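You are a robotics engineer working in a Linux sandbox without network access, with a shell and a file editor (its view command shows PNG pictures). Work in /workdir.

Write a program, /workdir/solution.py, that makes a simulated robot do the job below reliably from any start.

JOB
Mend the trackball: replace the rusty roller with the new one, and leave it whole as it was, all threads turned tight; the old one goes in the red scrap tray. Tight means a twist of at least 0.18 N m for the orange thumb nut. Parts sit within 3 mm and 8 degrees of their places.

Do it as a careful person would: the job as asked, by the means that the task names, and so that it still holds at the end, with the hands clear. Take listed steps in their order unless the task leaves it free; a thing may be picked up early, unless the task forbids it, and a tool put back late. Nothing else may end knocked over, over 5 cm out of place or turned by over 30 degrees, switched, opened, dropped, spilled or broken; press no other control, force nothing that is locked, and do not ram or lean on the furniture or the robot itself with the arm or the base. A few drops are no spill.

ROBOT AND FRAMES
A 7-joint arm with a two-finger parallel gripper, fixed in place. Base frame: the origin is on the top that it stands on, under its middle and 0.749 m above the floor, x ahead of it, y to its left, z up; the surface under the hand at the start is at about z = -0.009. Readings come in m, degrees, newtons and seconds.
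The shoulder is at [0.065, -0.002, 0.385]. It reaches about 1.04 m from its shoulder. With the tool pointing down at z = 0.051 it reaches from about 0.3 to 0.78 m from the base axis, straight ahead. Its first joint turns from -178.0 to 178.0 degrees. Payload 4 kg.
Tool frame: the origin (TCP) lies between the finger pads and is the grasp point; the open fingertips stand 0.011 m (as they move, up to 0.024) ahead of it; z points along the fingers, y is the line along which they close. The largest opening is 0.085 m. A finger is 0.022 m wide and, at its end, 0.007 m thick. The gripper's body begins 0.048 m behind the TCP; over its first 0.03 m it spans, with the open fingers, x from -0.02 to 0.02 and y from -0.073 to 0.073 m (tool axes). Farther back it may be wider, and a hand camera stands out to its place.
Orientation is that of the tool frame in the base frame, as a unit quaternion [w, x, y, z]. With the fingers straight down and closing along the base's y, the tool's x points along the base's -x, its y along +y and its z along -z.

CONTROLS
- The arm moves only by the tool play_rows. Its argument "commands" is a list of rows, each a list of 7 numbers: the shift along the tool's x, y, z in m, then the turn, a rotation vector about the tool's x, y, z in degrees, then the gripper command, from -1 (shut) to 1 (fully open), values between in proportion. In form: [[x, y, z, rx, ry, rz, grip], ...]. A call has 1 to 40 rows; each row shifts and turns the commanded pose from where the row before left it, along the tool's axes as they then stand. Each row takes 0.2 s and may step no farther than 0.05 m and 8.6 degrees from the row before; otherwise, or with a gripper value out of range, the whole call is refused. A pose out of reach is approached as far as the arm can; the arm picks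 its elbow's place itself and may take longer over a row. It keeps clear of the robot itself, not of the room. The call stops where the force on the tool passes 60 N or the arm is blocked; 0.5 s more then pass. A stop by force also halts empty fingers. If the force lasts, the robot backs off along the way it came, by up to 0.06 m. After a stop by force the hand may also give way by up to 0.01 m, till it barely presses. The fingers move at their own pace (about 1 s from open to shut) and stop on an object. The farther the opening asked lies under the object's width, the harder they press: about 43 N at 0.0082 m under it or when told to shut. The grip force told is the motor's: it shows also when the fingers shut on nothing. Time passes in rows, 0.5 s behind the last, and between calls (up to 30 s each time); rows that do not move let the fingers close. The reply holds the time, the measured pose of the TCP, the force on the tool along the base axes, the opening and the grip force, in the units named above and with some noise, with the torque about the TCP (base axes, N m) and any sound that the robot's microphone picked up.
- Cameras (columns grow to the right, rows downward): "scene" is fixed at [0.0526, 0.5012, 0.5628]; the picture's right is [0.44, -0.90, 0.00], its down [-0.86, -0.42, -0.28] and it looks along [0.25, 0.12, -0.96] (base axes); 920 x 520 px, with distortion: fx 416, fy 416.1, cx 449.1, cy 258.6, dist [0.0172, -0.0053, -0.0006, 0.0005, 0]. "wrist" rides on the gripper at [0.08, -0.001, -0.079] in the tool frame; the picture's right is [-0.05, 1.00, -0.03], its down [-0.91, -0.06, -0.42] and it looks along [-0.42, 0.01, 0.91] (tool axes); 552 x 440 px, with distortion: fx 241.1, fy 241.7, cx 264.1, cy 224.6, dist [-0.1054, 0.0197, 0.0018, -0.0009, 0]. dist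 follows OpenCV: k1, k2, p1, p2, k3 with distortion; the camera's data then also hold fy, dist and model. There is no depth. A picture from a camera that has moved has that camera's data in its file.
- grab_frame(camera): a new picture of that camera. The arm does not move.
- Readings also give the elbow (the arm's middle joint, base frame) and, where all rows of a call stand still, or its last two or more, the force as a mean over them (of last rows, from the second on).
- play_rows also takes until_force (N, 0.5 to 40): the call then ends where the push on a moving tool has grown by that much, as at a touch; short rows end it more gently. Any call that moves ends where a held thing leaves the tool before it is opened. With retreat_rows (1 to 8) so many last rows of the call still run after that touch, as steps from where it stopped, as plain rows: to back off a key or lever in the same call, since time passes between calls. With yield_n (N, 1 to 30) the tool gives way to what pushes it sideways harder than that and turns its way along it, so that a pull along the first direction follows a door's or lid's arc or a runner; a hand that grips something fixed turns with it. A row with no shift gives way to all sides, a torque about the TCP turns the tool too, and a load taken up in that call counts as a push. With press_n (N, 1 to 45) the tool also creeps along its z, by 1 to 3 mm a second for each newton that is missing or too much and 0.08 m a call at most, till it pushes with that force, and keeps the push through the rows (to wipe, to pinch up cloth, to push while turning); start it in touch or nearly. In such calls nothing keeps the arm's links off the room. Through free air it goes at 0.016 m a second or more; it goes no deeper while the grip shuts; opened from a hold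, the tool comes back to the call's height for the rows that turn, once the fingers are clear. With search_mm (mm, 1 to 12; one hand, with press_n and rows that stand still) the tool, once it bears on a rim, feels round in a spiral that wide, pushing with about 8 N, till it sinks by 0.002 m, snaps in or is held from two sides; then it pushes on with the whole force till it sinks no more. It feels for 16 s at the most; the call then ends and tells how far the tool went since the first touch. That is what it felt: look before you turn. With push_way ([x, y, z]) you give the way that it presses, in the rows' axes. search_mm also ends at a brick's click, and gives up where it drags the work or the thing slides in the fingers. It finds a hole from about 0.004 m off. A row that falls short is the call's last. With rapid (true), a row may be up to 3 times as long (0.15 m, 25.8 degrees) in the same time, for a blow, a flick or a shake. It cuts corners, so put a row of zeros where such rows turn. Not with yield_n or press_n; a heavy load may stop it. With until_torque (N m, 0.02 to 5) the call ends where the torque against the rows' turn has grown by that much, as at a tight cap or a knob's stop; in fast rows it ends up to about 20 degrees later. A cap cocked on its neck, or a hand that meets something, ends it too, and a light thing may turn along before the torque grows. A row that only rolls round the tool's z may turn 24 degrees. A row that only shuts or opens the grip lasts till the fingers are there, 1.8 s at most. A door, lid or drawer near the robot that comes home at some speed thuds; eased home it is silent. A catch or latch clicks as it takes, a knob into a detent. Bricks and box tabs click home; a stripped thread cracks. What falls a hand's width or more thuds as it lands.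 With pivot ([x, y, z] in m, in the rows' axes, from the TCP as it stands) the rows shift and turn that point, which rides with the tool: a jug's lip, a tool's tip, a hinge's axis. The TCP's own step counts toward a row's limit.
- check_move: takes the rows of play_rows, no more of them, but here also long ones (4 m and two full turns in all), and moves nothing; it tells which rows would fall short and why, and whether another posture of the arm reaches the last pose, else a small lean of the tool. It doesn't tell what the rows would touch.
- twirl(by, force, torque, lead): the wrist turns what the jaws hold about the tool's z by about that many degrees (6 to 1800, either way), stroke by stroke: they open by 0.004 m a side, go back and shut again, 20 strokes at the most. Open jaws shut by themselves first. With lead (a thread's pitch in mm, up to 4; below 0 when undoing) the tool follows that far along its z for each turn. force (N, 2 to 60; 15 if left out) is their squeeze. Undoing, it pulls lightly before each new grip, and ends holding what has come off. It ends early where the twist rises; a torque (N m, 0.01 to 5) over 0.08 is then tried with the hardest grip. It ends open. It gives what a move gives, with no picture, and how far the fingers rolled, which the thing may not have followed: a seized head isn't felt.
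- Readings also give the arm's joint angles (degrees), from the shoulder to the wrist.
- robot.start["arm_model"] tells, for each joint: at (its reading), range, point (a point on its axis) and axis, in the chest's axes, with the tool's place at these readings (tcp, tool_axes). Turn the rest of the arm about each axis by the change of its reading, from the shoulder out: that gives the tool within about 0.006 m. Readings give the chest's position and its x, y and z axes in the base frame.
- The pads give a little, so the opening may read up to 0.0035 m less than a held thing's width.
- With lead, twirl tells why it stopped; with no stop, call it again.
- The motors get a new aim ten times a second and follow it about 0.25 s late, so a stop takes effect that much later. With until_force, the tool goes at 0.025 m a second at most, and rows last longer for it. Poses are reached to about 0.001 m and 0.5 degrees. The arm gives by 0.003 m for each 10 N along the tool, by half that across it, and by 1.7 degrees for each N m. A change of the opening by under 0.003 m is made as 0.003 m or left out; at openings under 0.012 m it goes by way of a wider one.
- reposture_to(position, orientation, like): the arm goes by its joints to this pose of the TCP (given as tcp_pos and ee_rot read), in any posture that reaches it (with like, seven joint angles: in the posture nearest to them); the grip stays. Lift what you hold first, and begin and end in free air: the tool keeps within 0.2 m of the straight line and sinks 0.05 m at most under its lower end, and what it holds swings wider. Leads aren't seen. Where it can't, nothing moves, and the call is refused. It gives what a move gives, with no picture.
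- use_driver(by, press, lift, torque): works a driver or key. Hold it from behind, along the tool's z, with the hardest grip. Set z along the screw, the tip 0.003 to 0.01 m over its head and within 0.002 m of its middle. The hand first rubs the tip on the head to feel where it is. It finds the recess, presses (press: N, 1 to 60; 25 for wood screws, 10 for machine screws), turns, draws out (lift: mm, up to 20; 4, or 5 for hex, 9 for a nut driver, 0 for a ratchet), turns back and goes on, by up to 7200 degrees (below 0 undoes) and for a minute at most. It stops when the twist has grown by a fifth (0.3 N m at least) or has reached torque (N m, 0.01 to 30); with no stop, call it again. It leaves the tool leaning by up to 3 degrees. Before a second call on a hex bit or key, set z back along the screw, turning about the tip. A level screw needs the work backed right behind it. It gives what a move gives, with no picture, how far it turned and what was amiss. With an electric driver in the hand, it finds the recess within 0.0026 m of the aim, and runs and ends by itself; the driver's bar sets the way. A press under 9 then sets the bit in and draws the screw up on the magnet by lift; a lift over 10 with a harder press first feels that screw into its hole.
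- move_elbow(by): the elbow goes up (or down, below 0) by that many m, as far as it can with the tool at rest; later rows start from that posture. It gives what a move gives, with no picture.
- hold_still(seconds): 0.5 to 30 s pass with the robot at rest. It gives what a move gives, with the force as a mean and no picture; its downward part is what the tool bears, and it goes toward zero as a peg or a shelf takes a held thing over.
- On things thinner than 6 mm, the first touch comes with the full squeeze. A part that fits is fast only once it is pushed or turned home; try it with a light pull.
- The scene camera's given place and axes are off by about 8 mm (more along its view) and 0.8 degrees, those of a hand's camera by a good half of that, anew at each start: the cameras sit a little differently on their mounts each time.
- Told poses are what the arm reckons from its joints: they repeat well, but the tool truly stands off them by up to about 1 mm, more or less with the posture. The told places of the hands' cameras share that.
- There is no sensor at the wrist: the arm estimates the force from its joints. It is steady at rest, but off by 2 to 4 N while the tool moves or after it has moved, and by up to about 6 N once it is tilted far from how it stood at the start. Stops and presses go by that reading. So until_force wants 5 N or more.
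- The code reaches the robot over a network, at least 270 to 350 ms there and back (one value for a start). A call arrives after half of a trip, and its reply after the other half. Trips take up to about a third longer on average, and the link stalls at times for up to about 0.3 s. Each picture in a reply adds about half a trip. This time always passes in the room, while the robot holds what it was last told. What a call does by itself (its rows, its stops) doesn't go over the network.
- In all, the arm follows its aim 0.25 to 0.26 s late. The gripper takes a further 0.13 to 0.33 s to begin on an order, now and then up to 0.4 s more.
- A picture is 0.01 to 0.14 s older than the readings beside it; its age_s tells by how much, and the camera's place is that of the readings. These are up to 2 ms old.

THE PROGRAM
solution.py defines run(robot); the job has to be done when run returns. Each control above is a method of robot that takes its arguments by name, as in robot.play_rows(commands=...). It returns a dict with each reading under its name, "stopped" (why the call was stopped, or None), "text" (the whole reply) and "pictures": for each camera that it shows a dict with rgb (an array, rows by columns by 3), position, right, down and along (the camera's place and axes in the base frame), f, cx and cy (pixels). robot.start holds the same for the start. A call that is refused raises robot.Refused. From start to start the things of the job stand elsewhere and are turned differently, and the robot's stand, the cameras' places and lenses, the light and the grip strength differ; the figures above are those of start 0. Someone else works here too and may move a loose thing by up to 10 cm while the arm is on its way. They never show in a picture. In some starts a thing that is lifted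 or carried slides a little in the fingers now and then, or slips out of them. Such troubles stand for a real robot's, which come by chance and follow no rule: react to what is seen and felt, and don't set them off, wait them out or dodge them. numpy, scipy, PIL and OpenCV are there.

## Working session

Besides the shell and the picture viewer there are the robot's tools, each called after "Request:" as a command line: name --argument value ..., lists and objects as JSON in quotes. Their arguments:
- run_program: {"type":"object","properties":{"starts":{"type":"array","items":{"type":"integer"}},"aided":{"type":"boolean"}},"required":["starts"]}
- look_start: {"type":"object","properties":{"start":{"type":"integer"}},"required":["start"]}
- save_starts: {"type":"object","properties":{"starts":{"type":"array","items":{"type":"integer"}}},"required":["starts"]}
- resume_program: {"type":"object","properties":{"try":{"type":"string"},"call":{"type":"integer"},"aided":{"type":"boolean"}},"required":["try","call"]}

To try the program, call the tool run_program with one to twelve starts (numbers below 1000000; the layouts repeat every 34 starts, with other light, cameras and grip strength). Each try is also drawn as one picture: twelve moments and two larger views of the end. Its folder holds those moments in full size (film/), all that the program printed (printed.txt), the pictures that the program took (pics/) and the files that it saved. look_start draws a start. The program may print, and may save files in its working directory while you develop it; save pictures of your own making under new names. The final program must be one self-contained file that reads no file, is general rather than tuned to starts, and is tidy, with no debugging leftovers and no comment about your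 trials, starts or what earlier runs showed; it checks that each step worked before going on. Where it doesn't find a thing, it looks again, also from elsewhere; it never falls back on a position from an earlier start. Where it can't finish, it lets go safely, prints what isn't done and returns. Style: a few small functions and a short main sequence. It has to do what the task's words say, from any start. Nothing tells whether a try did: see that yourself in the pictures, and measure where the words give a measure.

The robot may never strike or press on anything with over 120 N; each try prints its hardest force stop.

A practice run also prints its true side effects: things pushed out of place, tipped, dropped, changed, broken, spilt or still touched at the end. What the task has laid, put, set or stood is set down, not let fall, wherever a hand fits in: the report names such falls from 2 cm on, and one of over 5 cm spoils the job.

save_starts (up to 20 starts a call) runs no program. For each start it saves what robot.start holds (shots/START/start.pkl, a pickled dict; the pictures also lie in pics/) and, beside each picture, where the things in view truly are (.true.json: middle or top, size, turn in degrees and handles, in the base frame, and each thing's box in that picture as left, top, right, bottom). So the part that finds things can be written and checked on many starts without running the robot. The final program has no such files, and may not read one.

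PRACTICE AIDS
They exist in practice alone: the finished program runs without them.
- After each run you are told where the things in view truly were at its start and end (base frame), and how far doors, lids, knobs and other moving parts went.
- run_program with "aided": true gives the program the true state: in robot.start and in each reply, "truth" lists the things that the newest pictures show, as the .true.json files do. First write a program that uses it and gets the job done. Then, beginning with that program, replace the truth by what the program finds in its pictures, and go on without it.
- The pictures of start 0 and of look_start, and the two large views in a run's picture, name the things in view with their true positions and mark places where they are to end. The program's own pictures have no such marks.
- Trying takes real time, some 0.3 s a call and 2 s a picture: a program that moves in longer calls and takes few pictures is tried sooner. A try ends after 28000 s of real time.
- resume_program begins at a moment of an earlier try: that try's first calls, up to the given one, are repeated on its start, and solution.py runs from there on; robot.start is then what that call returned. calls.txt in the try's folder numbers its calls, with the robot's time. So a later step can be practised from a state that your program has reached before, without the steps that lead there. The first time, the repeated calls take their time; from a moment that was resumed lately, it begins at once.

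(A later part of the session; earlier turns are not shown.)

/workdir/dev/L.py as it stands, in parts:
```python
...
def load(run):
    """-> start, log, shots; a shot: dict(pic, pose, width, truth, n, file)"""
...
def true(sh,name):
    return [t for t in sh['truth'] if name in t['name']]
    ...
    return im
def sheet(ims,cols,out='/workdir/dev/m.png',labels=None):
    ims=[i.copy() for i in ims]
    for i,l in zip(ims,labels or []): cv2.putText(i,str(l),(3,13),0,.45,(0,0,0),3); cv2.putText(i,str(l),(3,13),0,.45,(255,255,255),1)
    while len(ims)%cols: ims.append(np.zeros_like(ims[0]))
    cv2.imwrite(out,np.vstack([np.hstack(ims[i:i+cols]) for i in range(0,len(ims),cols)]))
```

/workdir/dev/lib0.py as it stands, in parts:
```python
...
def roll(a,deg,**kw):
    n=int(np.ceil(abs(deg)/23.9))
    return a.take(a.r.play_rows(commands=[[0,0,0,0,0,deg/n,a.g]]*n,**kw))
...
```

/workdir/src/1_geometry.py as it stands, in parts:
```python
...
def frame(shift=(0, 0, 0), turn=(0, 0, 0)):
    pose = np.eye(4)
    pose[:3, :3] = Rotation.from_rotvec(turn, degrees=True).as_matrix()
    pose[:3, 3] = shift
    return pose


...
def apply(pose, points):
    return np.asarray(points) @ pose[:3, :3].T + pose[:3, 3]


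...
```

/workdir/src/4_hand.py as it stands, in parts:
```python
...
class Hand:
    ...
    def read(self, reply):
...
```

Request:
run_program --starts '[1,2,7,30]' --aided true

```text
start 1: the program ran to its end; ended at 583 s after 231 calls; force stops 1, the hardest at 61 N; side effects: tb sensor is still touched; picture: runs/017_start1/film.png
truly, at the start (base frame, m): trackball base middle [0.331, 0.329, 0.031], turned 129.0 degrees; new roller middle [0.251, 0.146, 0.014], turned 82.0 degrees; red ball middle [0.331, 0.329, 0.048], turned 129.0 degrees; trackball cover middle [0.331, 0.329, 0.062], turned 129.0 degrees; orange thumb nut middle [0.368, 0.284, 0.063], turned 129.0 degrees; orange thumb nut middle [0.295, 0.373, 0.063], turned 129.0 degrees; scrap top [0.382, 0.697, -0.002], turned 54.0 degrees; spares tray middle [0.211, 0.147, 0.005], turned 82.0 degrees
truly, at the end (base frame, m): trackball base middle [0.334, 0.33, 0.031], turned 127.0 degrees; new roller middle [0.355, 0.35, 0.026], turned 127.0 degrees; steel roller middle [0.348, 0.304, 0.026], turned -143.0 degrees; idler roller middle [0.304, 0.334, 0.026], turned 82.0 degrees; red ball middle [0.237, 0.507, 0.023], turned 135.0 degrees; trackball cover middle [0.237, 0.508, 0.004], turned 30.0 degrees; optical sensor middle [0.357, 0.349, 0.051], turned 128.0 degrees; optical sensor middle [0.322, 0.285, 0.033], turned -143.0 degrees; orange thumb nut middle [0.397, 0.504, 0.002], turned 153.0 degrees; orange thumb nut middle [0.429, 0.436, 0.002], turned 122.0 degrees; rusty roller middle [0.393, 0.677, 0.008], turned 28.0 degrees; scrap top [0.382, 0.697, -0.002], turned 54.0 degrees; spares tray middle [0.211, 0.147, 0.005], turned 82.0 degrees; red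 scrap tray middle [0.382, 0.697, 0.009], turned 54.0 degrees; trackball leaflet middle [-0.012, 0.487, 0.127], turned 75.0 degrees
plug_in: a move ended early (stopped in row 2: the force on the tool passed its limit at 61 N (the readings are from after the stop); the commanded pose is now the measured one)
plug_in: the sensor does not find its socket
plug_in: the sensor does not find its socket
Not finished: the sensor does not find its socket.
calls 231 real 627 cpu 7

start 2: the program ran to its end; ended at 631 s after 272 calls; force stops 0; side effects: tb sensor is still touched; picture: runs/017_start2/film.png
truly, at the start (base frame, m): trackball base middle [0.081, -0.465, 0.036], turned 133.0 degrees; new roller middle [0.188, -0.787, 0.019], turned 87.0 degrees; red ball middle [0.081, -0.465, 0.052], turned 133.0 degrees; trackball cover middle [0.081, -0.465, 0.066], turned 133.0 degrees; orange thumb nut middle [0.119, -0.506, 0.067], turned 133.0 degrees; orange thumb nut middle [0.042, -0.423, 0.067], turned 133.0 degrees; scrap top [0.046, -0.213, 0.004], turned 135.0 degrees; trackball leaflet middle [-0.16, -0.557, 0.132], turned 104.0 degrees; red lead plug middle [-0.252, -0.348, 0.005], turned 113.0 degrees; red lead plug middle [-0.326, -0.314, 0.006], turned 58.0 degrees; orange lead plug middle [-0.284, -0.275, 0.005], turned 99.0 degrees; orange lead plug middle [-0.291, -0.235, 0.005], turned 99.0 degrees; red patch lead middle [-0.416, -0.359, 0.003]; yellow lead plug middle [-0.292, -0.213, 0.005], turned 99.0 degrees; orange patch lead middle [-0.415, -0.276, 0.002]; yellow lead plug middle [-0.299, -0.174, 0.005], turned 99.0 degrees
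truly, at the end (base frame, m): trackball base middle [0.08, -0.464, 0.036], turned 133.0 degrees; new roller middle [0.099, -0.443, 0.033], turned 133.0 degrees; steel roller middle [0.097, -0.488, 0.031], turned -137.0 degrees; idler roller middle [0.051, -0.463, 0.031], turned 88.0 degrees; red ball middle [0.173, -0.603, 0.027], turned 149.0 degrees; trackball cover middle [0.173, -0.604, 0.009], turned 45.0 degrees; optical sensor middle [0.09, -0.435, 0.055], turned 137.0 degrees; optical sensor middle [0.073, -0.509, 0.037], turned -137.0 degrees; orange thumb nut middle [0.026, -0.643, 0.007], turned 75.0 degrees; orange thumb nut middle [-0.028, -0.372, 0.007], turned 153.0 degrees; rusty roller middle [0.042, -0.234, 0.013], turned 78.0 degrees; scrap top [0.046, -0.213, 0.004], turned 135.0 degrees; red scrap tray middle [0.046, -0.213, 0.015], turned 135.0 degrees; trackball leaflet middle [-0.16, -0.557, 0.132], turned 104.0 degrees; spares tray middle [0.15, -0.789, 0.01], turned 87.0 degrees; orange lead plug middle [-0.291, -0.235, 0.005], turned 99.0 degrees
put_in: the new roller does not go into its place
put_in: the new roller does not go into its place
plug_in: the sensor does not find its socket
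plug_in: the sensor does not find its socket
plug_in: the sensor does not find its socket
Not finished: the sensor does not find its socket.
calls 272 real 662 cpu 8

start 7: the program ran to its end; ended at 537 s after 204 calls; force stops 0; side effects: the hand isn't clear of tb roller; picture: runs/017_start7/film.png
truly, at the start (base frame, m): trackball base middle [0.255, 0.552, 0.031], turned -177.0 degrees; new roller middle [0.43, 0.738, 0.014], turned -126.0 degrees; red ball middle [0.255, 0.552, 0.047], turned -177.0 degrees; trackball cover middle [0.255, 0.552, 0.061], turned -177.0 degrees; orange thumb nut middle [0.311, 0.555, 0.063], turned -177.0 degrees; orange thumb nut middle [0.198, 0.549, 0.063], turned -177.0 degrees; scrap top [0.063, 0.249, -0.002], turned -156.0 degrees; trackball leaflet middle [0.464, 0.295, 0.127], turned -131.0 degrees; red scrap tray middle [0.063, 0.249, 0.008], turned -156.0 degrees
truly, at the end (base frame, m): trackball base middle [0.254, 0.552, 0.031], turned -177.0 degrees; new roller middle [0.434, 0.735, 0.014], turned -126.0 degrees; steel roller middle [0.283, 0.55, 0.026], turned -87.0 degrees; idler roller middle [0.235, 0.531, 0.026], turned 138.0 degrees; red ball middle [0.221, 0.352, 0.023], turned 120.0 degrees; trackball cover middle [0.22, 0.352, 0.004], turned -150.0 degrees; optical sensor middle [0.342, 0.443, 0.001], turned -120.0 degrees; optical sensor middle [0.284, 0.518, 0.032], turned -87.0 degrees; orange thumb nut middle [0.124, 0.488, 0.002], turned 169.0 degrees; orange thumb nut middle [0.399, 0.531, 0.002], turned 150.0 degrees; rusty roller middle [0.075, 0.275, 0.008], turned -96.0 degrees; scrap top [0.063, 0.249, -0.002], turned -156.0 degrees; spares tray middle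 [0.468, 0.715, 0.005], turned -126.0 degrees; trackball leaflet middle [0.464, 0.295, 0.127], turned -131.0 degrees
put_in: the fingers missed the new roller
put_in: the fingers missed the new roller
put_in: the fingers missed the new roller
Not finished: the fingers missed the new roller.
calls 204 real 586 cpu 6

start 30: the program ran to its end; ended at 396 s after 122 calls; force stops 2, the hardest at 64 N; side effects: tb nut0 is still touched; picture: runs/017_start30/film.png
truly, at the start (base frame, m): trackball base middle [0.044, -0.63, 0.038], turned 87.0 degrees; new roller middle [0.1, -0.83, 0.019], turned 79.0 degrees; red ball middle [0.044, -0.63, 0.055], turned 87.0 degrees; trackball cover middle [0.044, -0.63, 0.07], turned 87.0 degrees; orange thumb nut middle [0.04, -0.691, 0.071], turned 87.0 degrees; orange thumb nut middle [0.048, -0.568, 0.071], turned 87.0 degrees; scrap top [0.074, -0.255, 0.002], turned 94.0 degrees; red scrap tray middle [0.074, -0.255, 0.011], turned 94.0 degrees
truly, at the end (base frame, m): trackball base middle [0.044, -0.631, 0.038], turned 87.0 degrees; new roller middle [0.1, -0.83, 0.019], turned 79.0 degrees; red ball middle [0.044, -0.631, 0.054], turned 86.0 degrees; trackball cover middle [0.045, -0.63, 0.07], turned 87.0 degrees; orange thumb nut middle [0.125, -0.343, 0.014], turned -31.0 degrees; orange thumb nut middle [0.138, -0.445, 0.006], turned 112.0 degrees; scrap top [0.074, -0.255, 0.002], turned 94.0 degrees; red scrap tray middle [0.074, -0.255, 0.011], turned 94.0 degrees; red lead plug middle [-0.201, -0.257, 0.004], turned 101.0 degrees; trackball leaflet middle [-0.203, -0.517, 0.131], turned 84.0 degrees; orange lead plug middle [-0.232, -0.221, 0.004], turned 84.0 degrees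; orange lead plug middle [-0.228, -0.181, 0.004], turned 84.0 degrees; yellow lead plug middle [-0.224, -0.159, 0.003], turned 84.0 degrees; yellow lead plug middle [-0.22, -0.119, 0.003], turned 84.0 degrees; green lead plug middle [-0.217, -0.098, 0.003], turned 84.0 degrees; green lead plug middle [-0.213, -0.058, 0.003], turned 85.0 degrees
take_off: something lies where the thumb nut was to be set down
take_off: a move ended early (stopped in row 2: the force on the tool passed its limit at 63 N (the readings are from after the stop); the commanded pose is now the measured one)
take_off: a move ended early (stopped in row 2: the force on the tool passed its limit at 64 N (the readings are from after the stop); the commanded pose is now the measured one)
Not finished: a move ended early (stopped in row 2: the force on the tool passed its limit at 64 N (the readings are from after the stop); the commanded pose is now the measured one).
calls 122 real 576 cpu 3
```

```bash
cd /workdir; grep '  #' runs/017_start1/log.txt | grep -v handiest | cut -c4-170; cat > dev/ds.sh <<'E'
#!/bin/bash
# ds.sh cols glob...
cd /workdir; c=$1; shift; python3 - "$c" "$@" <<'P'
import sys,cv2,numpy as np,os
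cols=int(sys.argv[1]); ims=[]
for f in sys.argv[2:]:
    i=cv2.imread(f); i=cv2.resize(i,(min(300,1800//cols),)*2,interpolation=cv2.INTER_AREA); l=f.split('start')[-1].replace('.png','').replace('/d',' ')
    cv2.putText(i,l,(3,13),0,.42,(0,0,0),3); cv2.putText(i,l,(3,13),0,.42,(255,255,255),1); ims.append(i)
while len(ims)%cols: ims.append(np.zeros_like(ims[0]))
cv2.imwrite('dev/m.png',np.vstack([np.hstack(ims[i:i+cols]) for i in range(0,len(ims),cols)]))
P
E
chmod +x dev/ds.sh; dev/ds.sh 7 runs/017_start1/d*.png
```

```text
 0 STEP survey 
 1 seek trackball 0.57 0.86 154 at [318.4, 310.0, 66.8] y-51 err [-12.6, -19.0, 35.8] dy180 tilt0
 3 seek trackball 0.59 0.91 143 at [325.2, 322.8, 61.7] y-51 err [-5.8, -6.2, 30.7] dy-180 tilt0
 18 survey [331.5 328.7  55.8] 0.996 [ 6.3 -3.1 -3.8] [-0.66  0.33  0.29] [0.98, 0.91, 0.97, 0.94, 0.93, 0.98] 
 18 seek scrap tray 0.87 0.85 125 at [382.3, 704.9, 8.5] y-36
 18 seek spares tray 0.85 0.97 147 at [210.7, 148.2, -1.3] y82 err [-0.3, 1.2, -6.3] dy-0 tilt0
 18 spot_for 43 [237. 507.] 
 18 spot_for 44 [173. 355.] 
 18 spot_for 43 [425. 431.] 
 18 spot_for 43 [393. 499.] 
 18 STEP take_off thumb nut 
 21 spot thumb nut [1.   0.98] 0.66 at [295.0, 373.0, 63.5] y-52 err [0.0, -0.0, 0.5] dy179 tilt0
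 56 grasp thumb nut [-5.9 -0.1 -0.3] [ 0.4  1.4 -0. ] 0.03 0.86 at [421.2, 428.1, 124.2] y-120 err [-4.8, -4.9, -5.8] dy118 tilt0
 59 lower thumb nut [ 0.4  0.6 -2.1] 
 61 STEP take_off thumb nut 
 65 spot thumb nut [0.93 0.98] 0.73 at [366.4, 281.7, 63.5] y-45 err [0.4, -0.3, 0.5] dy-173 tilt0
 101 grasp thumb nut [-8.2 -0.1 -0. ] [0.2 2.8 0. ] 0.0 0.87 at [390.4, 492.1, 123.8] y-90 err [-3.6, -5.9, -6.2] dy117 tilt0
 105 lower thumb nut [ 0.3  0.4 -2.5] 
 107 STEP take_off cover 
 111 spot cover [0.96 0.96 0.96 0.96] 0.51 at [332.3, 330.0, 61.6] y-53 err [0.3, 0.0, -0.4] dy-180 tilt0
 119 grasp cover [-0.2 -0.3  3.9] [-0.5 -0.2  0. ] 0.35 0.91 at [235.8, 507.0, 117.5] y-150 err [-0.2, 0.0, -0.5] dy-180 tilt1
 123 lower cover [ 0.2  0.2 -0.1] 
 125 STEP look_inside 
 127 spot trackball [0.44 0.88 0.11 0.13] 0.56 at [333.0, 329.6, 1.8] y127 err [-0.0, 0.6, -29.2] dy0 tilt0
 127 STEP take_off ball 
 130 spot ball [0.99 0.99] 0.87 at [332.7, 329.4, 47.2] y127 err [-0.3, 0.4, -0.8] dy-0 tilt1
 137 grasp ball [ 0.2  0.1 -0.5] [-0.4 -0.1  0.1] 0.89 0.86 at [237.3, 508.4, 133.3] y135 err [0.3, -0.6, 0.3] dy-0 tilt1
 139 lower ball [ 0.   0.2 -0.1] 
 141 STEP rusty_seat 
 143 spot trackball [0.87 0.87 0.88 0.88] 0.63 at [332.9, 329.7, 1.8] y127 err [-0.1, 0.7, -29.2] dy0 tilt0
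 143 rust [0.87 0.  ] 
 143 STEP take_off sensor 
 146 spot sensor [0.73 0.75 0.78 0.76] 0.7 at [334.0, 375.7, 36.4] y128 err [0.0, -0.3, 3.4] dy1 tilt0
 154 grasp sensor [ -2.7  -0.4 -15.7] [-0.1 42.1  0.2] 0.49 0.59 at [175.3, 364.1, 140.1] y75 err [3.3, 13.1, 23.1] dy-0 tilt0
 156 lower sensor [0.3 0.5 0. ] 
 158 STEP scrap rusty roller 
 162 spot rusty roller [0.76 0.76 0.76 0.79] 0.64 at [354.0, 350.8, 25.5] y128 err [0.0, -0.2, -0.5] dy1 tilt0
 170 spot scrap tray [0.59 0.59 0.24 0.33] 0.67 at [389.0, 698.5, 8.5] y-36 err [7.0, 1.5, -0.5] dy-90 tilt0
 172 grasp rusty roller [-0.8 -0.1  0.8] [0.3 0.4 0.1] 0.5 0.52 at [396.9, 672.6, 127.1] y24 err [-0.1, -0.4, -1.9] dy-0 tilt9
 174 lower rusty roller [-0.2  0.4  0.3] 
 176 STEP put_in new roller 
 180 spot new roller [0.   0.53 0.42 0.37] 0.59 at [251.3, 146.4, 13.8] y81 err [0.3, 0.4, -0.2] dy-1 tilt0
 182 spot new roller [0.61 0.67 0.41 0.45] 0.58 at [251.1, 146.6, 13.8] y82 err [0.1, 0.6, -0.2] dy0 tilt0
 189 spot trackball [0.81 0.81 0.81 0.81] 0.68 at [333.2, 330.5, 1.8] y127 err [0.2, 0.5, -29.2] dy0 tilt0
 190 grasp new roller [-11.   -0.   18.5] [ 3.5 -4.2  4.6] 0.12 0.18 at [362.8, 337.5, 110.3] y122 err [7.8, -11.5, -16.7] dy-5 tilt0
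 193 lower new roller [-0.3  0.4  0.3] 
 198 confirm new roller [8.5 3.9 0. ] [0.  0.  4.2] 0.07 at [345.5, 355.5, 25.5] y132 err [-8.5, 4.5, -0.5] dy5 tilt0
 198 STEP plug_in sensor 
 200 spot sensor [0.78 0.8  0.58 0.8 ] 0.65 at [172.0, 351.4, 14.5] y74 err [-0.0, 0.4, 3.5] dy0 tilt0
 207 spot trackball [0.8  0.8  0.13 0.8 ] 0.48 at [333.6, 330.2, 1.8] y127 err [0.6, 0.2, -29.2] dy0 tilt0
 208 grasp sensor [ -2.9  -0.4 -16.3] [ 0.  41.8  0.2] 0.5 0.61 at [325.5, 387.5, 139.0] y127 err [-8.5, 10.5, 23.0] dy-0 tilt0
 212 TROUBLE a move ended early (stopped in row 2: the force on the tool passed its limit at 61 N (the readings are from after the stop); the commanded pose is now the
 213 STEP plug_in sensor 
 216 spot trackball [0.72 0.72 0.59 0.39] 0.69 at [333.9, 329.5, 1.8] y127 err [0.9, -0.5, -29.2] dy0 tilt0
 217 grasp sensor [-0.6 -0.2 -0.6] [ 0.1 -0.2 -0.1] 0.09 0.75 at [334.1, 376.4, 135.1] y127 err [-15.9, 19.4, 7.1] dy-1 tilt43
 219 lower sensor [-0.1  0.8 21.5] 
 220 TROUBLE the sensor does not find its socket 
 221 STEP plug_in sensor 
 224 spot trackball [0.77 0.77 0.61 0.29] 0.7 at [334.2, 329.4, 1.8] y127 err [1.2, -0.6, -29.2] dy0 tilt0
 225 grasp sensor [-0.9 -0.3 -0.7] [ 0.1 -0.  -0.1] 0.15 0.84 at [334.7, 375.5, 136.1] y127 err [-16.3, 19.5, 8.1] dy0 tilt43
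 230 lower sensor [ 1.4  1.9 20.5] 
 231 TROUBLE the sensor does not find its socket 
```

View /workdir/dev/m.png

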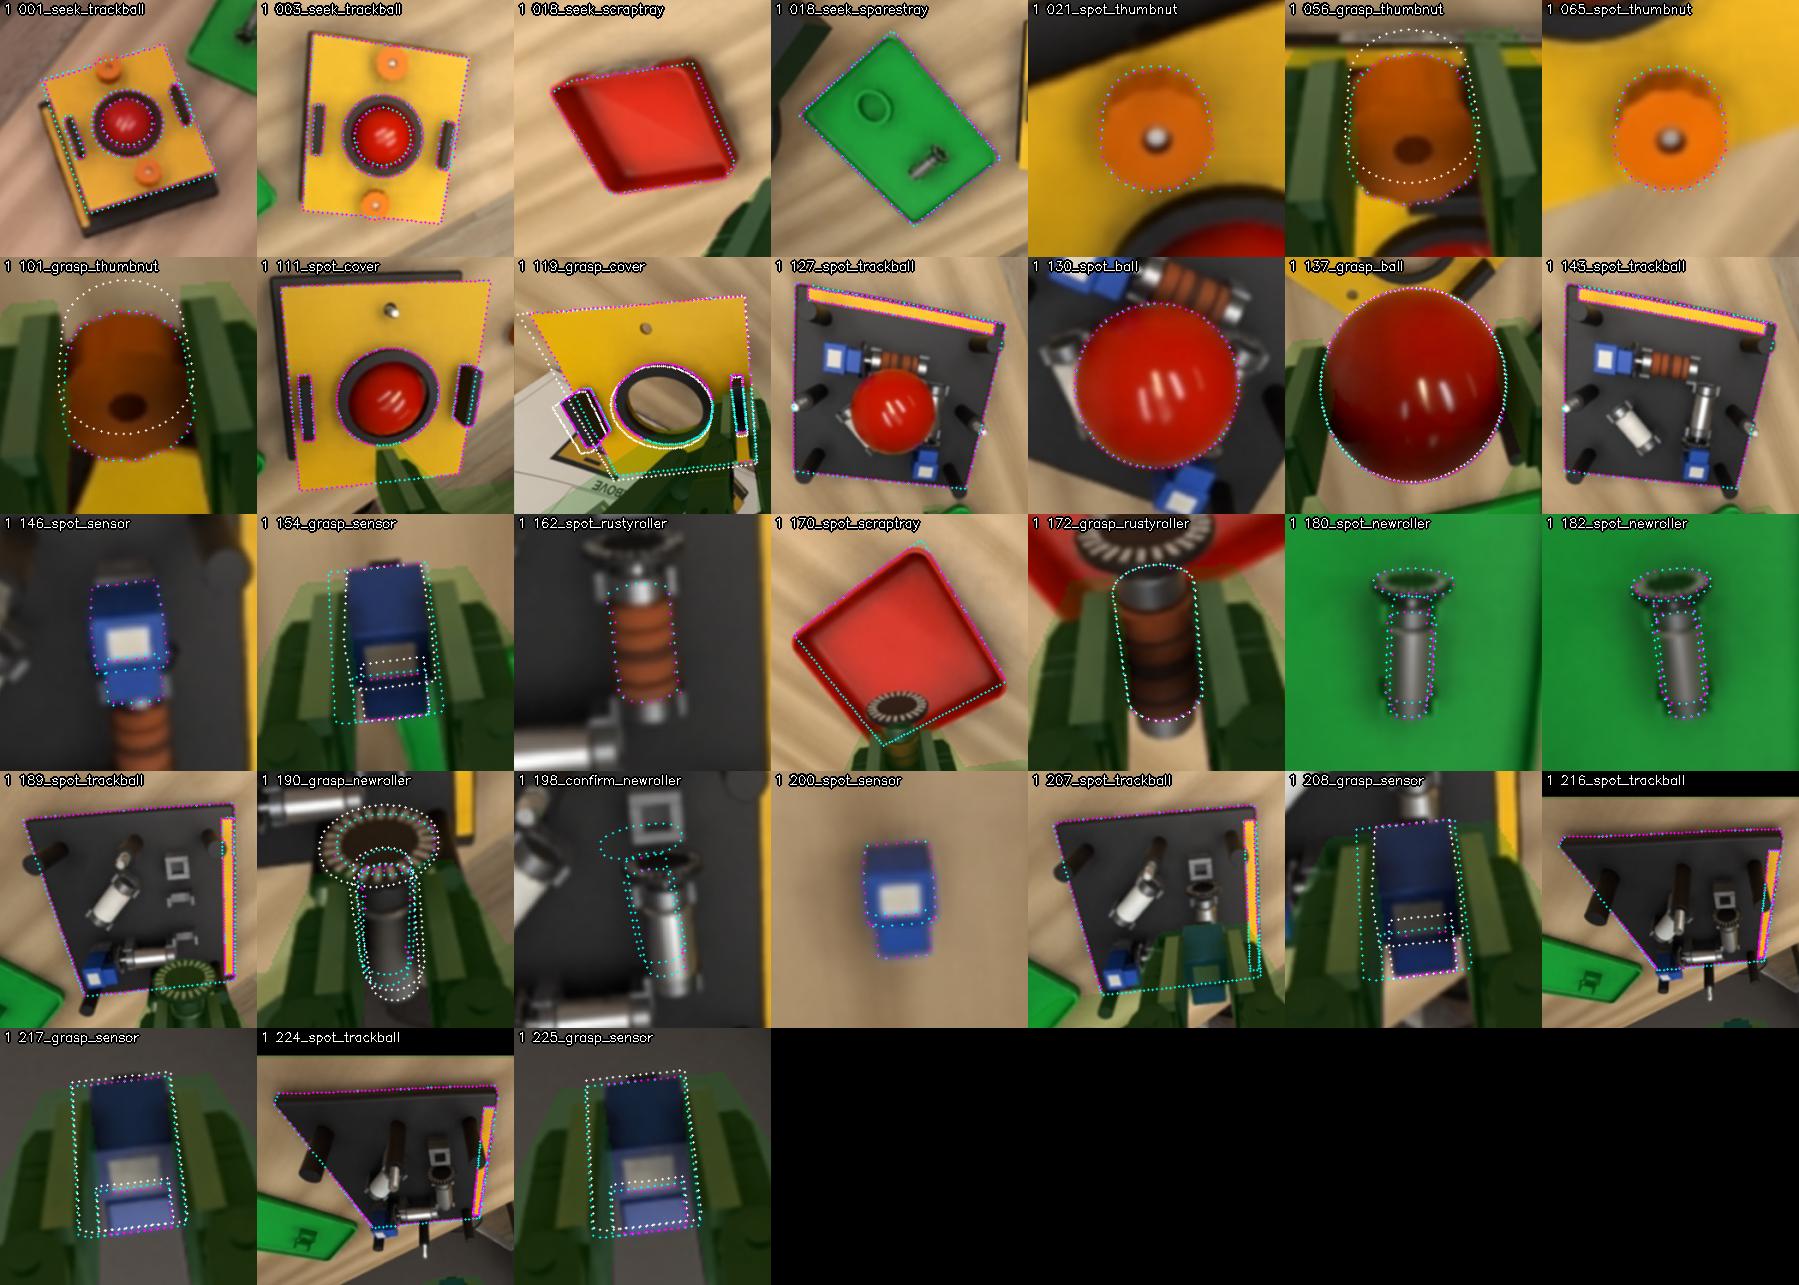

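```bash
cd /workdir && sed -n '/^112 /,/^119 /p' runs/017_start1/log.txt | grep -v '#' | cut -c1-170; for s in 2 7 30; do echo == $s; grep -E '  # [0-9]+ (grasp|lower|rust|survey|spot_for|spot new|handiest new|handiest rusty)' runs/017_start$s/log.txt | cut -c4-150 | sed 's/ at \[[^]]*\] y[-0-9]*//' | uniq -f1 | head -32; done; dev/ds.sh 8 runs/017_start{2,7,30}/d*{grasp,newroller}*.png
```

```text
112 t340 play<travel<take<lift_out 7  [374.5, 363.1, 143.8] F [-0.43, 0.94, 1.07] T 0.06 w21.3 j [35, 44, -21, 98, 22, 42, 60]
113 t341 play<settle<take<lift_out 3  [374.8, 363.5, 100.9] F [0.0, -0.6, 2.2] T -0.02 w21.3 j [38, 49, -18, 99, 23, 36, 59]
114 t342 play<settle<take<lift_out 2  [375.2, 362.4, 101.5] F [-0.2, -0.1, 1.8] T -0.02 w21.3 j [38, 49, -18, 99, 23, 36, 59]
115 t344 play<feel<take<lift_out<take_off 4 {'until_force': 12} [375.9, 362.5, 83.4] F [-1.1, -0.5, 2.7] T 0.05 w21.3 j [38, 51, -17, 99, 24, 34, 58]
116 t346 play<set_fingers<take<lift_out 1  [375.3, 362.3, 83.2] F [-1.47, -0.97, 2.37] T 0.0 w8.1 j [38, 51, -17, 99, 24, 34, 58]
117 t348 play<lift_out<take_off<attempt 5  [375.9, 362.9, 98.3] F [-3.3, -1.4, -0.2] T 0.01 w8.1 j [38, 49, -18, 99, 23, 35, 59]
118 t353 play<travel<set_down<take_off 23  [262.9, 460.3, 143.7] F [-2.55, -0.06, -1.39] T -0.04 w8.1 j [70, 44, 7, 94, -6, 42, -30]
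119 look<check_grasp<set_down<take_off<attempt<mend {'camera': 'wrist'}
== 2
 18 survey [  80.5 -464.9   59.8] 0.973 [-1.  -2.   4.5] [-0.34 -0.1  -0.56] [0.99, 0.94, 0.95, 0.95, 0.86, 0.91] 
 18 spot_for 18 [ 172. -604.] 
 18 spot_for 44 [   4. -572.] 
 18 spot_for 44 [ -32. -376.] 
 18 spot_for 43 [  20. -640.] 
 48 grasp thumb nut [-9.3  0.1 -0.6] [-0.8  7.3  0. ] 0.0 0.96 err [-5.5, 2.6, -4.6] dy-63 tilt0
 51 lower thumb nut [-0.1  0.  -0.1] 
 86 grasp thumb nut [-8.9  0.1 -0.9] [-0.4  7.5  0. ] 0.0 0.82 err [-6.4, -0.3, -4.2] dy-104 tilt0
 90 lower thumb nut [-0.1 -0.5  1.5] 
 105 grasp cover [ 0.2 -0.1  0.1] [-0.2 -0.  -0.2] 0.75 0.92 err [-0.4, -0.0, -0.4] dy-179 tilt0
 107 lower cover [ 0.7 -1.6  0. ] 
 122 grasp ball [-1.8 -0.   0.7] [0.1 7.3 0. ] 0.65 0.66 err [-0.0, 0.5, -1.3] dy1 tilt0
 124 lower ball [-0.1 -0.6  0.1] 
 128 rust [0.72 0.  ] 
 139 grasp sensor [ 6.5 -0.1 -2.9] [-4.5 -8.6 -3. ] 0.47 0.57 err [2.4, -2.7, 5.9] dy4 tilt0
 142 lower sensor [-0.7  0.2  3.2] 
 146 handiest rusty roller 0 lean 0 roll 38 
 148 handiest rusty roller 0 lean 0 roll 37 
 153 handiest rusty roller 10 lean 10 roll 19 
 155 handiest rusty roller 10 lean 10 roll -13 
 157 grasp rusty roller [-0.1  0.1 -0. ] [-0.2  0.4 -0.1] 0.45 0.45 err [-0.1, -0.6, -0.8] dy1 tilt10
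 157 handiest rusty roller 10 lean 10 roll -13 
 160 lower rusty roller [0.4 0.6 0.1] 
 164 handiest new roller 16 lean 16 roll -10 
 166 spot new roller [0.   0.54 0.56 0.59] 0.61 err [1.0, 0.1, -0.2] dy-3 tilt0
 166 handiest new roller 16 lean 16 roll -15 
 168 spot new roller [0.5  0.5  0.53 0.48] 0.59 err [1.0, -0.1, -0.2] dy1 tilt0
 168 handiest new roller 16 lean 16 roll -11 
 173 handiest new roller 16 lean 16 roll 38 
 176 grasp new roller [-8.2  0.1  4.2] [-3.4  3.8 -0.3] 0.18 0.29 err [-4.8, 3.4, -6.0] dy0 tilt0
 176 handiest new roller 13 lean 13 roll 38 
 180 lower new roller [-0.1 -0.7  4.6] 
== 7
 18 survey [253.7 552.6  55.4] 0.976 [-1.   1.2 -7.6] [-0.35  0.05 -0.3 ] [0.92, 0.86, 0.94, 0.84, 0.93, 0.94] 
 18 spot_for 38 [219. 351.] 
 18 spot_for 44 [331. 427.] 
 18 spot_for 44 [391. 527.] 
 18 spot_for 44 [119. 483.] 
 56 grasp thumb nut [-7.1 -0.1  0.3] [0.4 2.2 0. ] 0.0 0.91 err [-7.7, -2.4, -6.7] dy-121 tilt0
 58 lower thumb nut [ 0.3 -0.  -2.4] 
 99 grasp thumb nut [-6.9 -0.1  0.4] [ 0.4  2.5 -0. ] 0.0 0.91 err [-5.3, -6.4, -5.9] dy-129 tilt0
 101 lower thumb nut [ 0.3  0.6 -2.8] 
 114 grasp cover [-0.3  0.   0.6] [-0.  -0.3 -0.3] 0.88 0.91 err [-1.5, 0.1, -0.4] dy-180 tilt1
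 117 lower cover [-0.6  1.2  0.2] 
 132 grasp ball [-2.4 -0.1  3.8] [ 0.4  1.9 -0. ] 0.66 0.72 err [-1.8, -1.2, -3.9] dy0 tilt1
 135 lower ball [ 0.1  0.8 -0.3] 
 139 rust [0.81 0.  ] 
 151 grasp sensor [-11.7  -0.    8.1] [-0.  11.1  0. ] 0.17 0.27 err [-4.8, -5.2, -2.8] dy0 tilt1
 154 lower sensor [-0.3  0.1 -6.4] 
 158 handiest rusty roller 1 lean 0 roll -69 
 160 handiest rusty roller 1 lean 0 roll -70 
 167 handiest rusty roller 0 lean 0 roll -3 
 171 grasp rusty roller [-39.1  -0.2  37.6] [ 0.5 -0.1 -0.1] 0.45 0.38 err [-4.3, -38.9, -38.2] dy-0 tilt0
 171 handiest rusty roller 0 lean 0 roll -3 
 173 lower rusty roller [-0.2  0.3 -0.6] 
 177 handiest new roller 20 lean 20 roll -7 
 179 spot new roller [0.   0.46 0.48 0.43] 0.56 err [-0.6, -1.8, 0.2] dy173 tilt0
 179 handiest new roller 20 lean 20 roll -16 
 181 spot new roller [0.41 0.43 0.49 0.42] 0.56 err [0.5, -1.7, 0.2] dy-178 tilt0
 181 handiest new roller 20 lean 20 roll -7 
 190 spot new roller [0.49 0.54 0.45 0.55] 0.57 err [-0.5, -0.9, 0.2] dy177 tilt0
 190 handiest new roller 20 lean 20 roll -12 
 199 spot new roller [0.44 0.41 0.46 0.51] 0.56 err [-1.3, -0.2, 0.2] dy176 tilt0
 199 handiest new roller 20 lean 20 roll -14 
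== 30
 18 survey [  43.6 -630.    63.5] 1.052 [-1.3 -1.1  7. ] [-0.21  0.02  0.09] [0.94, 0.95, 0.95, 0.91, 0.96, 0.8] 
 18 spot_for 34 [  16. -432.] 
 18 spot_for 34 [ 136. -500.] 
 18 spot_for 29 [ 136. -440.] 
 18 spot_for 29 [ 136. -384.] 
 56 grasp thumb nut [-7.3  0.  -0.1] [-0.2  4.2  0. ] 0.0 0.85 err [-1.8, 6.7, -5.3] dy174 tilt1
 58 lower thumb nut [ 0.6 -0.3 -2. ] 
 106 grasp thumb nut [ 15.5  -0.  -20. ] [ 3.9  0.4 -0. ] 0.03 0.62 err [5.5, -15.3, 12.7] dy-74 tilt1
 110 lower thumb nut [ 0.3  0.6 17.5] 
 114 grasp thumb nut [10.1  1.7 -7.1] [-0.  -0.2  0.1] 0.24 0.55 err [8.0, -24.8, 19.4] dy-74 tilt3
 120 grasp thumb nut [13.3 -0.1 -3.2] [-0.  19.8 -1. ] 0.1 0.48 err [11.2, -33.6, 31.3] dy-73 tilt3[ WARN:0@0.068] global loadsave.cpp:275 findDecoder imread_('runs/017_start30/d*newroller*.png'): can't open/read file: check file path/integrity
Traceback (most recent call last):
  File "<stdin>", line 4, in <module>
cv2.error: OpenCV(4.12.0) /io/opencv/modules/imgproc/src/resize.cpp:4208: error: (-215:Assertion failed) !ssize.empty() in function 'resize'
```

View /workdir/dev/m.png

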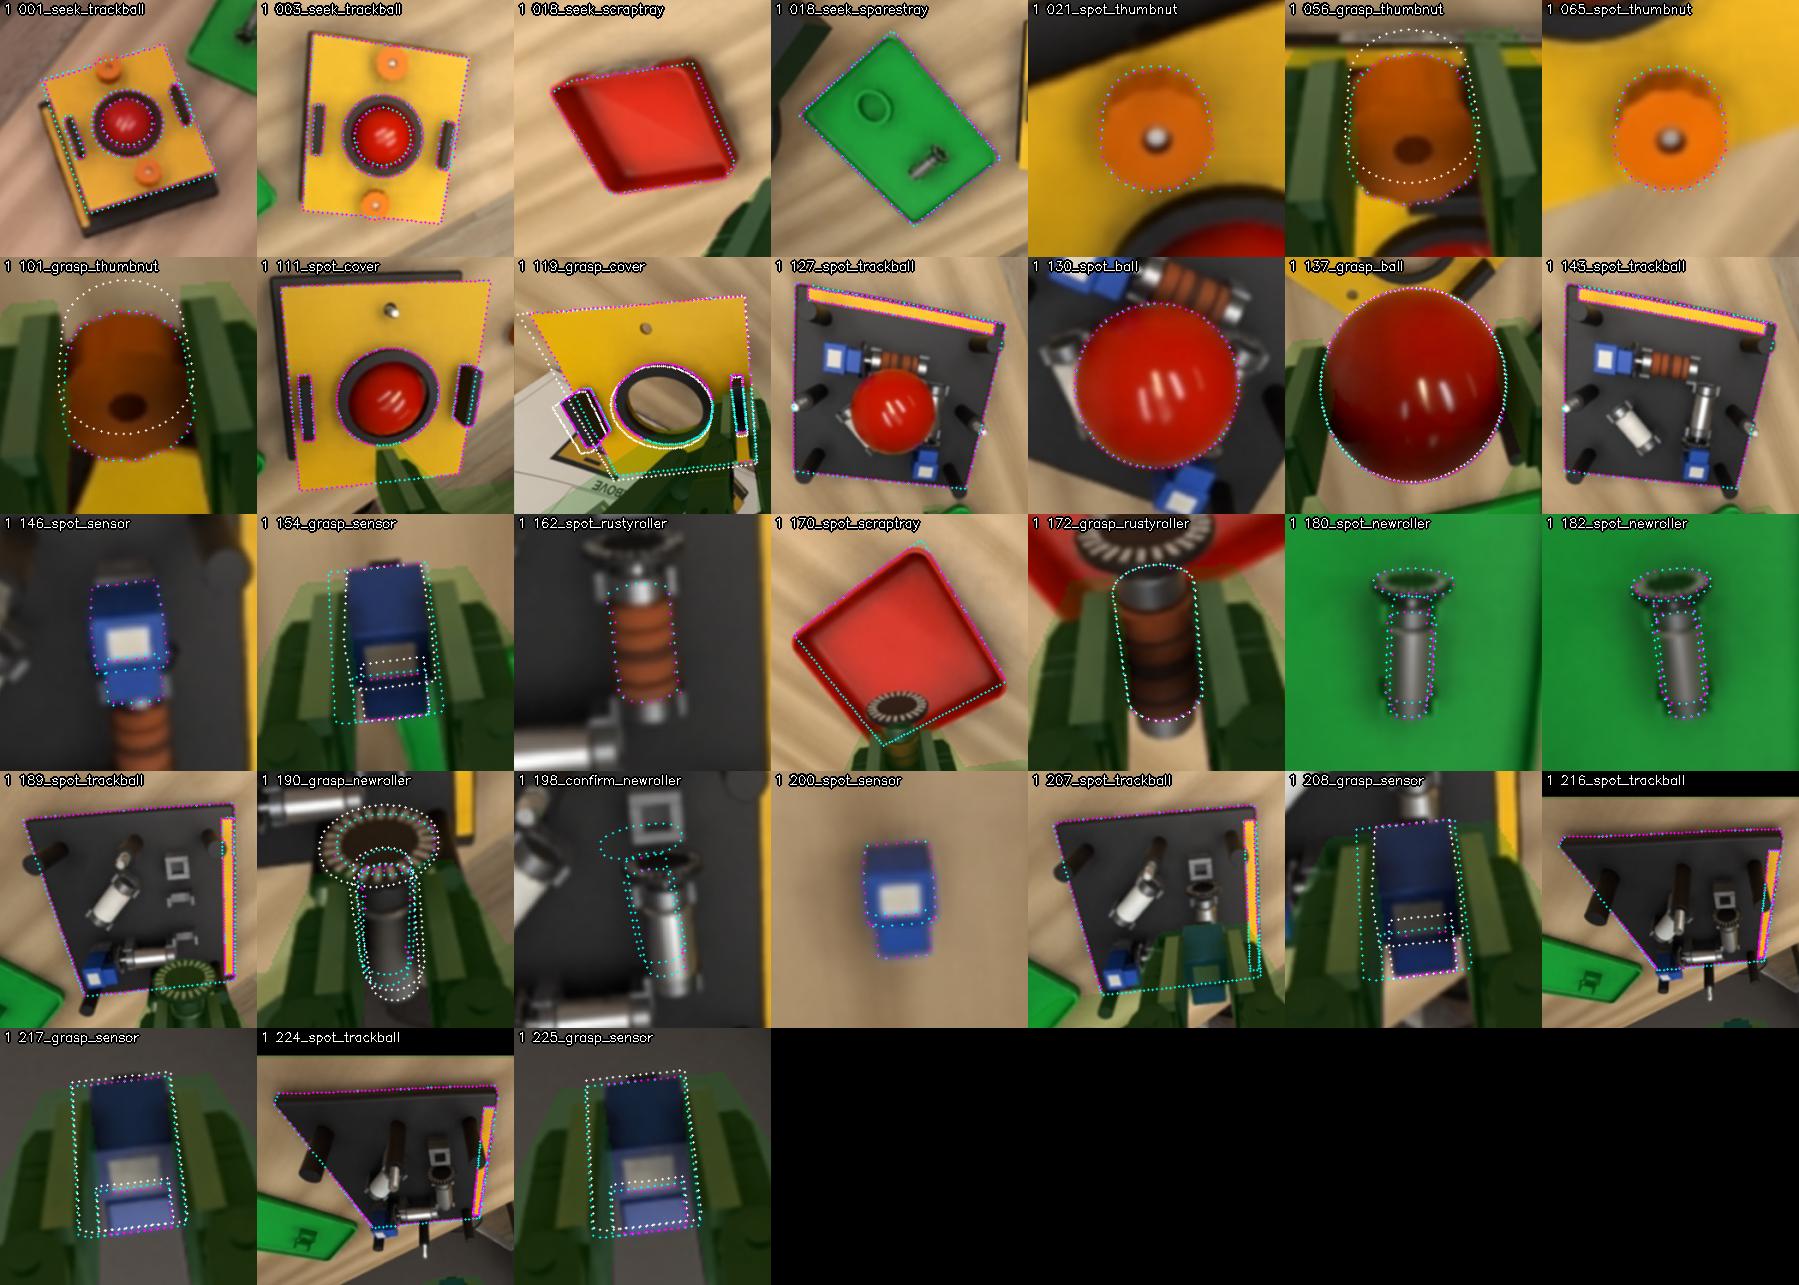

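```bash
cd /workdir && sed -i 's/for f in sys.argv\[2:\]:/for f in [f for f in sys.argv[2:] if os.path.exists(f)]:/' dev/ds.sh && cat > dev/slides.py <<'E'
exec(open('/workdir/dev/L.py').read())
import re
def P(o):
    T=frame(np.multiply(o['tcp_pos'],1e3)); T[:3,:3]=Rotation.from_quat(np.roll(o['ee_rot'],-1)).as_matrix(); return T
for d in sorted(glob.glob('/workdir/runs/'+sys.argv[1])):
    st,log,shots=load(os.path.basename(d)); out=[]
    for m in re.finditer(r'# (\d+) grasp ([a-z ]+?) [\[\d-]',open(d+'/log.txt').read()):
        n,name=int(m[1]),{'ball':'red ball'}.get(m[2],m[2])
        sh=[s for s in shots if s['n']<=n][-1]
        k=n-1
        while not(log[k][0]=='play_rows' and log[k][1]['commands'][-1][6]>-1): k-=1
        b=[s for s in shots if s['n']<=k+1][-1]; G=P([o for _,_,o in log[k+1:] if 'tcp_pos' in o][0])
        near=lambda s,T:min(true(s,name),key=lambda t:norm(np.multiply(t['centre'],1e3)-T[:3,3]))
        try: t0,t1=near(b,G),near(sh,sh['pose'])
        except ValueError: continue
        e=apply(inv(sh['pose']),np.multiply(t1['centre'],1e3))-apply(inv(G),np.multiply(t0['centre'],1e3))
        if norm(e)>1.6 or len(sys.argv)>2: out.append('%d %s %s t%s'%(n,name[-6:],e.round().astype(int).tolist(),t1['tilt']))
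    print(d[-7:],'; '.join(out))
E
python3 dev/slides.py '017*' all; dev/ds.sh 6 runs/017_start{2,7}/d1[35]*grasp_sensor*.png runs/017_start2/d176*grasp* runs/017_start7/d{171,179,181}*roller.png runs/017_start30/d{056,106}*grasp*; grep -E '^18[2-7] ' runs/017_start7/log.txt | cut -c1-220
```

```text
_start1 56 mb nut [1, 0, -7] t0; 101 mb nut [-1, 0, -7] t0; 119 cover [0, 0, 4] t1; 137 d ball [1, -1, 1] t1; 154 sensor [0, 0, 1] t0; 172 roller [0, -1, -1] t9; 190 roller [0, 0, 0] t0; 208 sensor [0, 0, 1] t0; 217 sensor [0, 0, -1] t43; 225 sensor [0, 1, 0] t43
_start2 48 mb nut [-1, 0, -6] t0; 86 mb nut [-1, 0, -6] t0; 105 cover [-1, 0, 0] t0; 122 d ball [-1, 1, 0] t0; 139 sensor [0, -1, 0] t0; 157 roller [0, 1, 0] t10; 176 roller [0, -1, 0] t0; 198 roller [0, -1, 0] t6; 223 roller [0, -1, 0] t6; 248 sensor [0, 0, 0] t62; 259 sensor [0, -1, 0] t103; 268 sensor [0, -1, -1] t103
start30 56 mb nut [1, 0, -6] t1; 106 mb nut [-1, 1, -8] t1; 114 mb nut [0, 1, -8] t3; 120 mb nut [0, 1, -8] t3
_start7 56 mb nut [0, 0, -6] t0; 99 mb nut [1, 0, -5] t0; 114 cover [0, 0, 0] t1; 132 d ball [1, 0, 0] t1; 151 sensor [-1, 1, 0] t1; 171 roller [0, 0, 0] t0
182 t495 play<travel<take<lift_out 6  [425.3, 728.1, 144.9] F [0.6, 0.7, -0.4] T -0.03 w27.9 j [60, 75, -23, 29, 29, 59, -16]
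183 t497 play<settle<take<lift_out 4  [420.1, 720.5, 53.9] F [1.9, 1.2, 0.8] T 0.04 w27.9 j [59, 80, -21, 34, 30, 49, -19]
184 t499 play<feel<take<lift_out<bring 6 {'until_force': 12} [425.4, 729.0, 31.0] F [0.9, 0.1, 0.6] T -0.04 w27.9 j [60, 84, -21, 27, 29, 51, -18]
185 t501 play<set_fingers<take<lift_out 1  [425.4, 728.7, 30.8] F [0.7, 0.32, 0.79] T -0.01 w19.2 j [60, 84, -21, 28, 29, 51, -18]
186 t502 play<set_fingers<take<lift_out 1  [425.5, 728.7, 30.6] F [1.01, 0.19, 0.57] T -0.09 w28.8 j [60, 84, -21, 28, 29, 51, -18]
187 t505 play<rise<attempt<mend 4  [425.3, 727.9, 143.9] F [1.4, 0.3, 1.0] T 0.09 w28.8 j [59, 75, -24, 29, 30, 59, -18]
```

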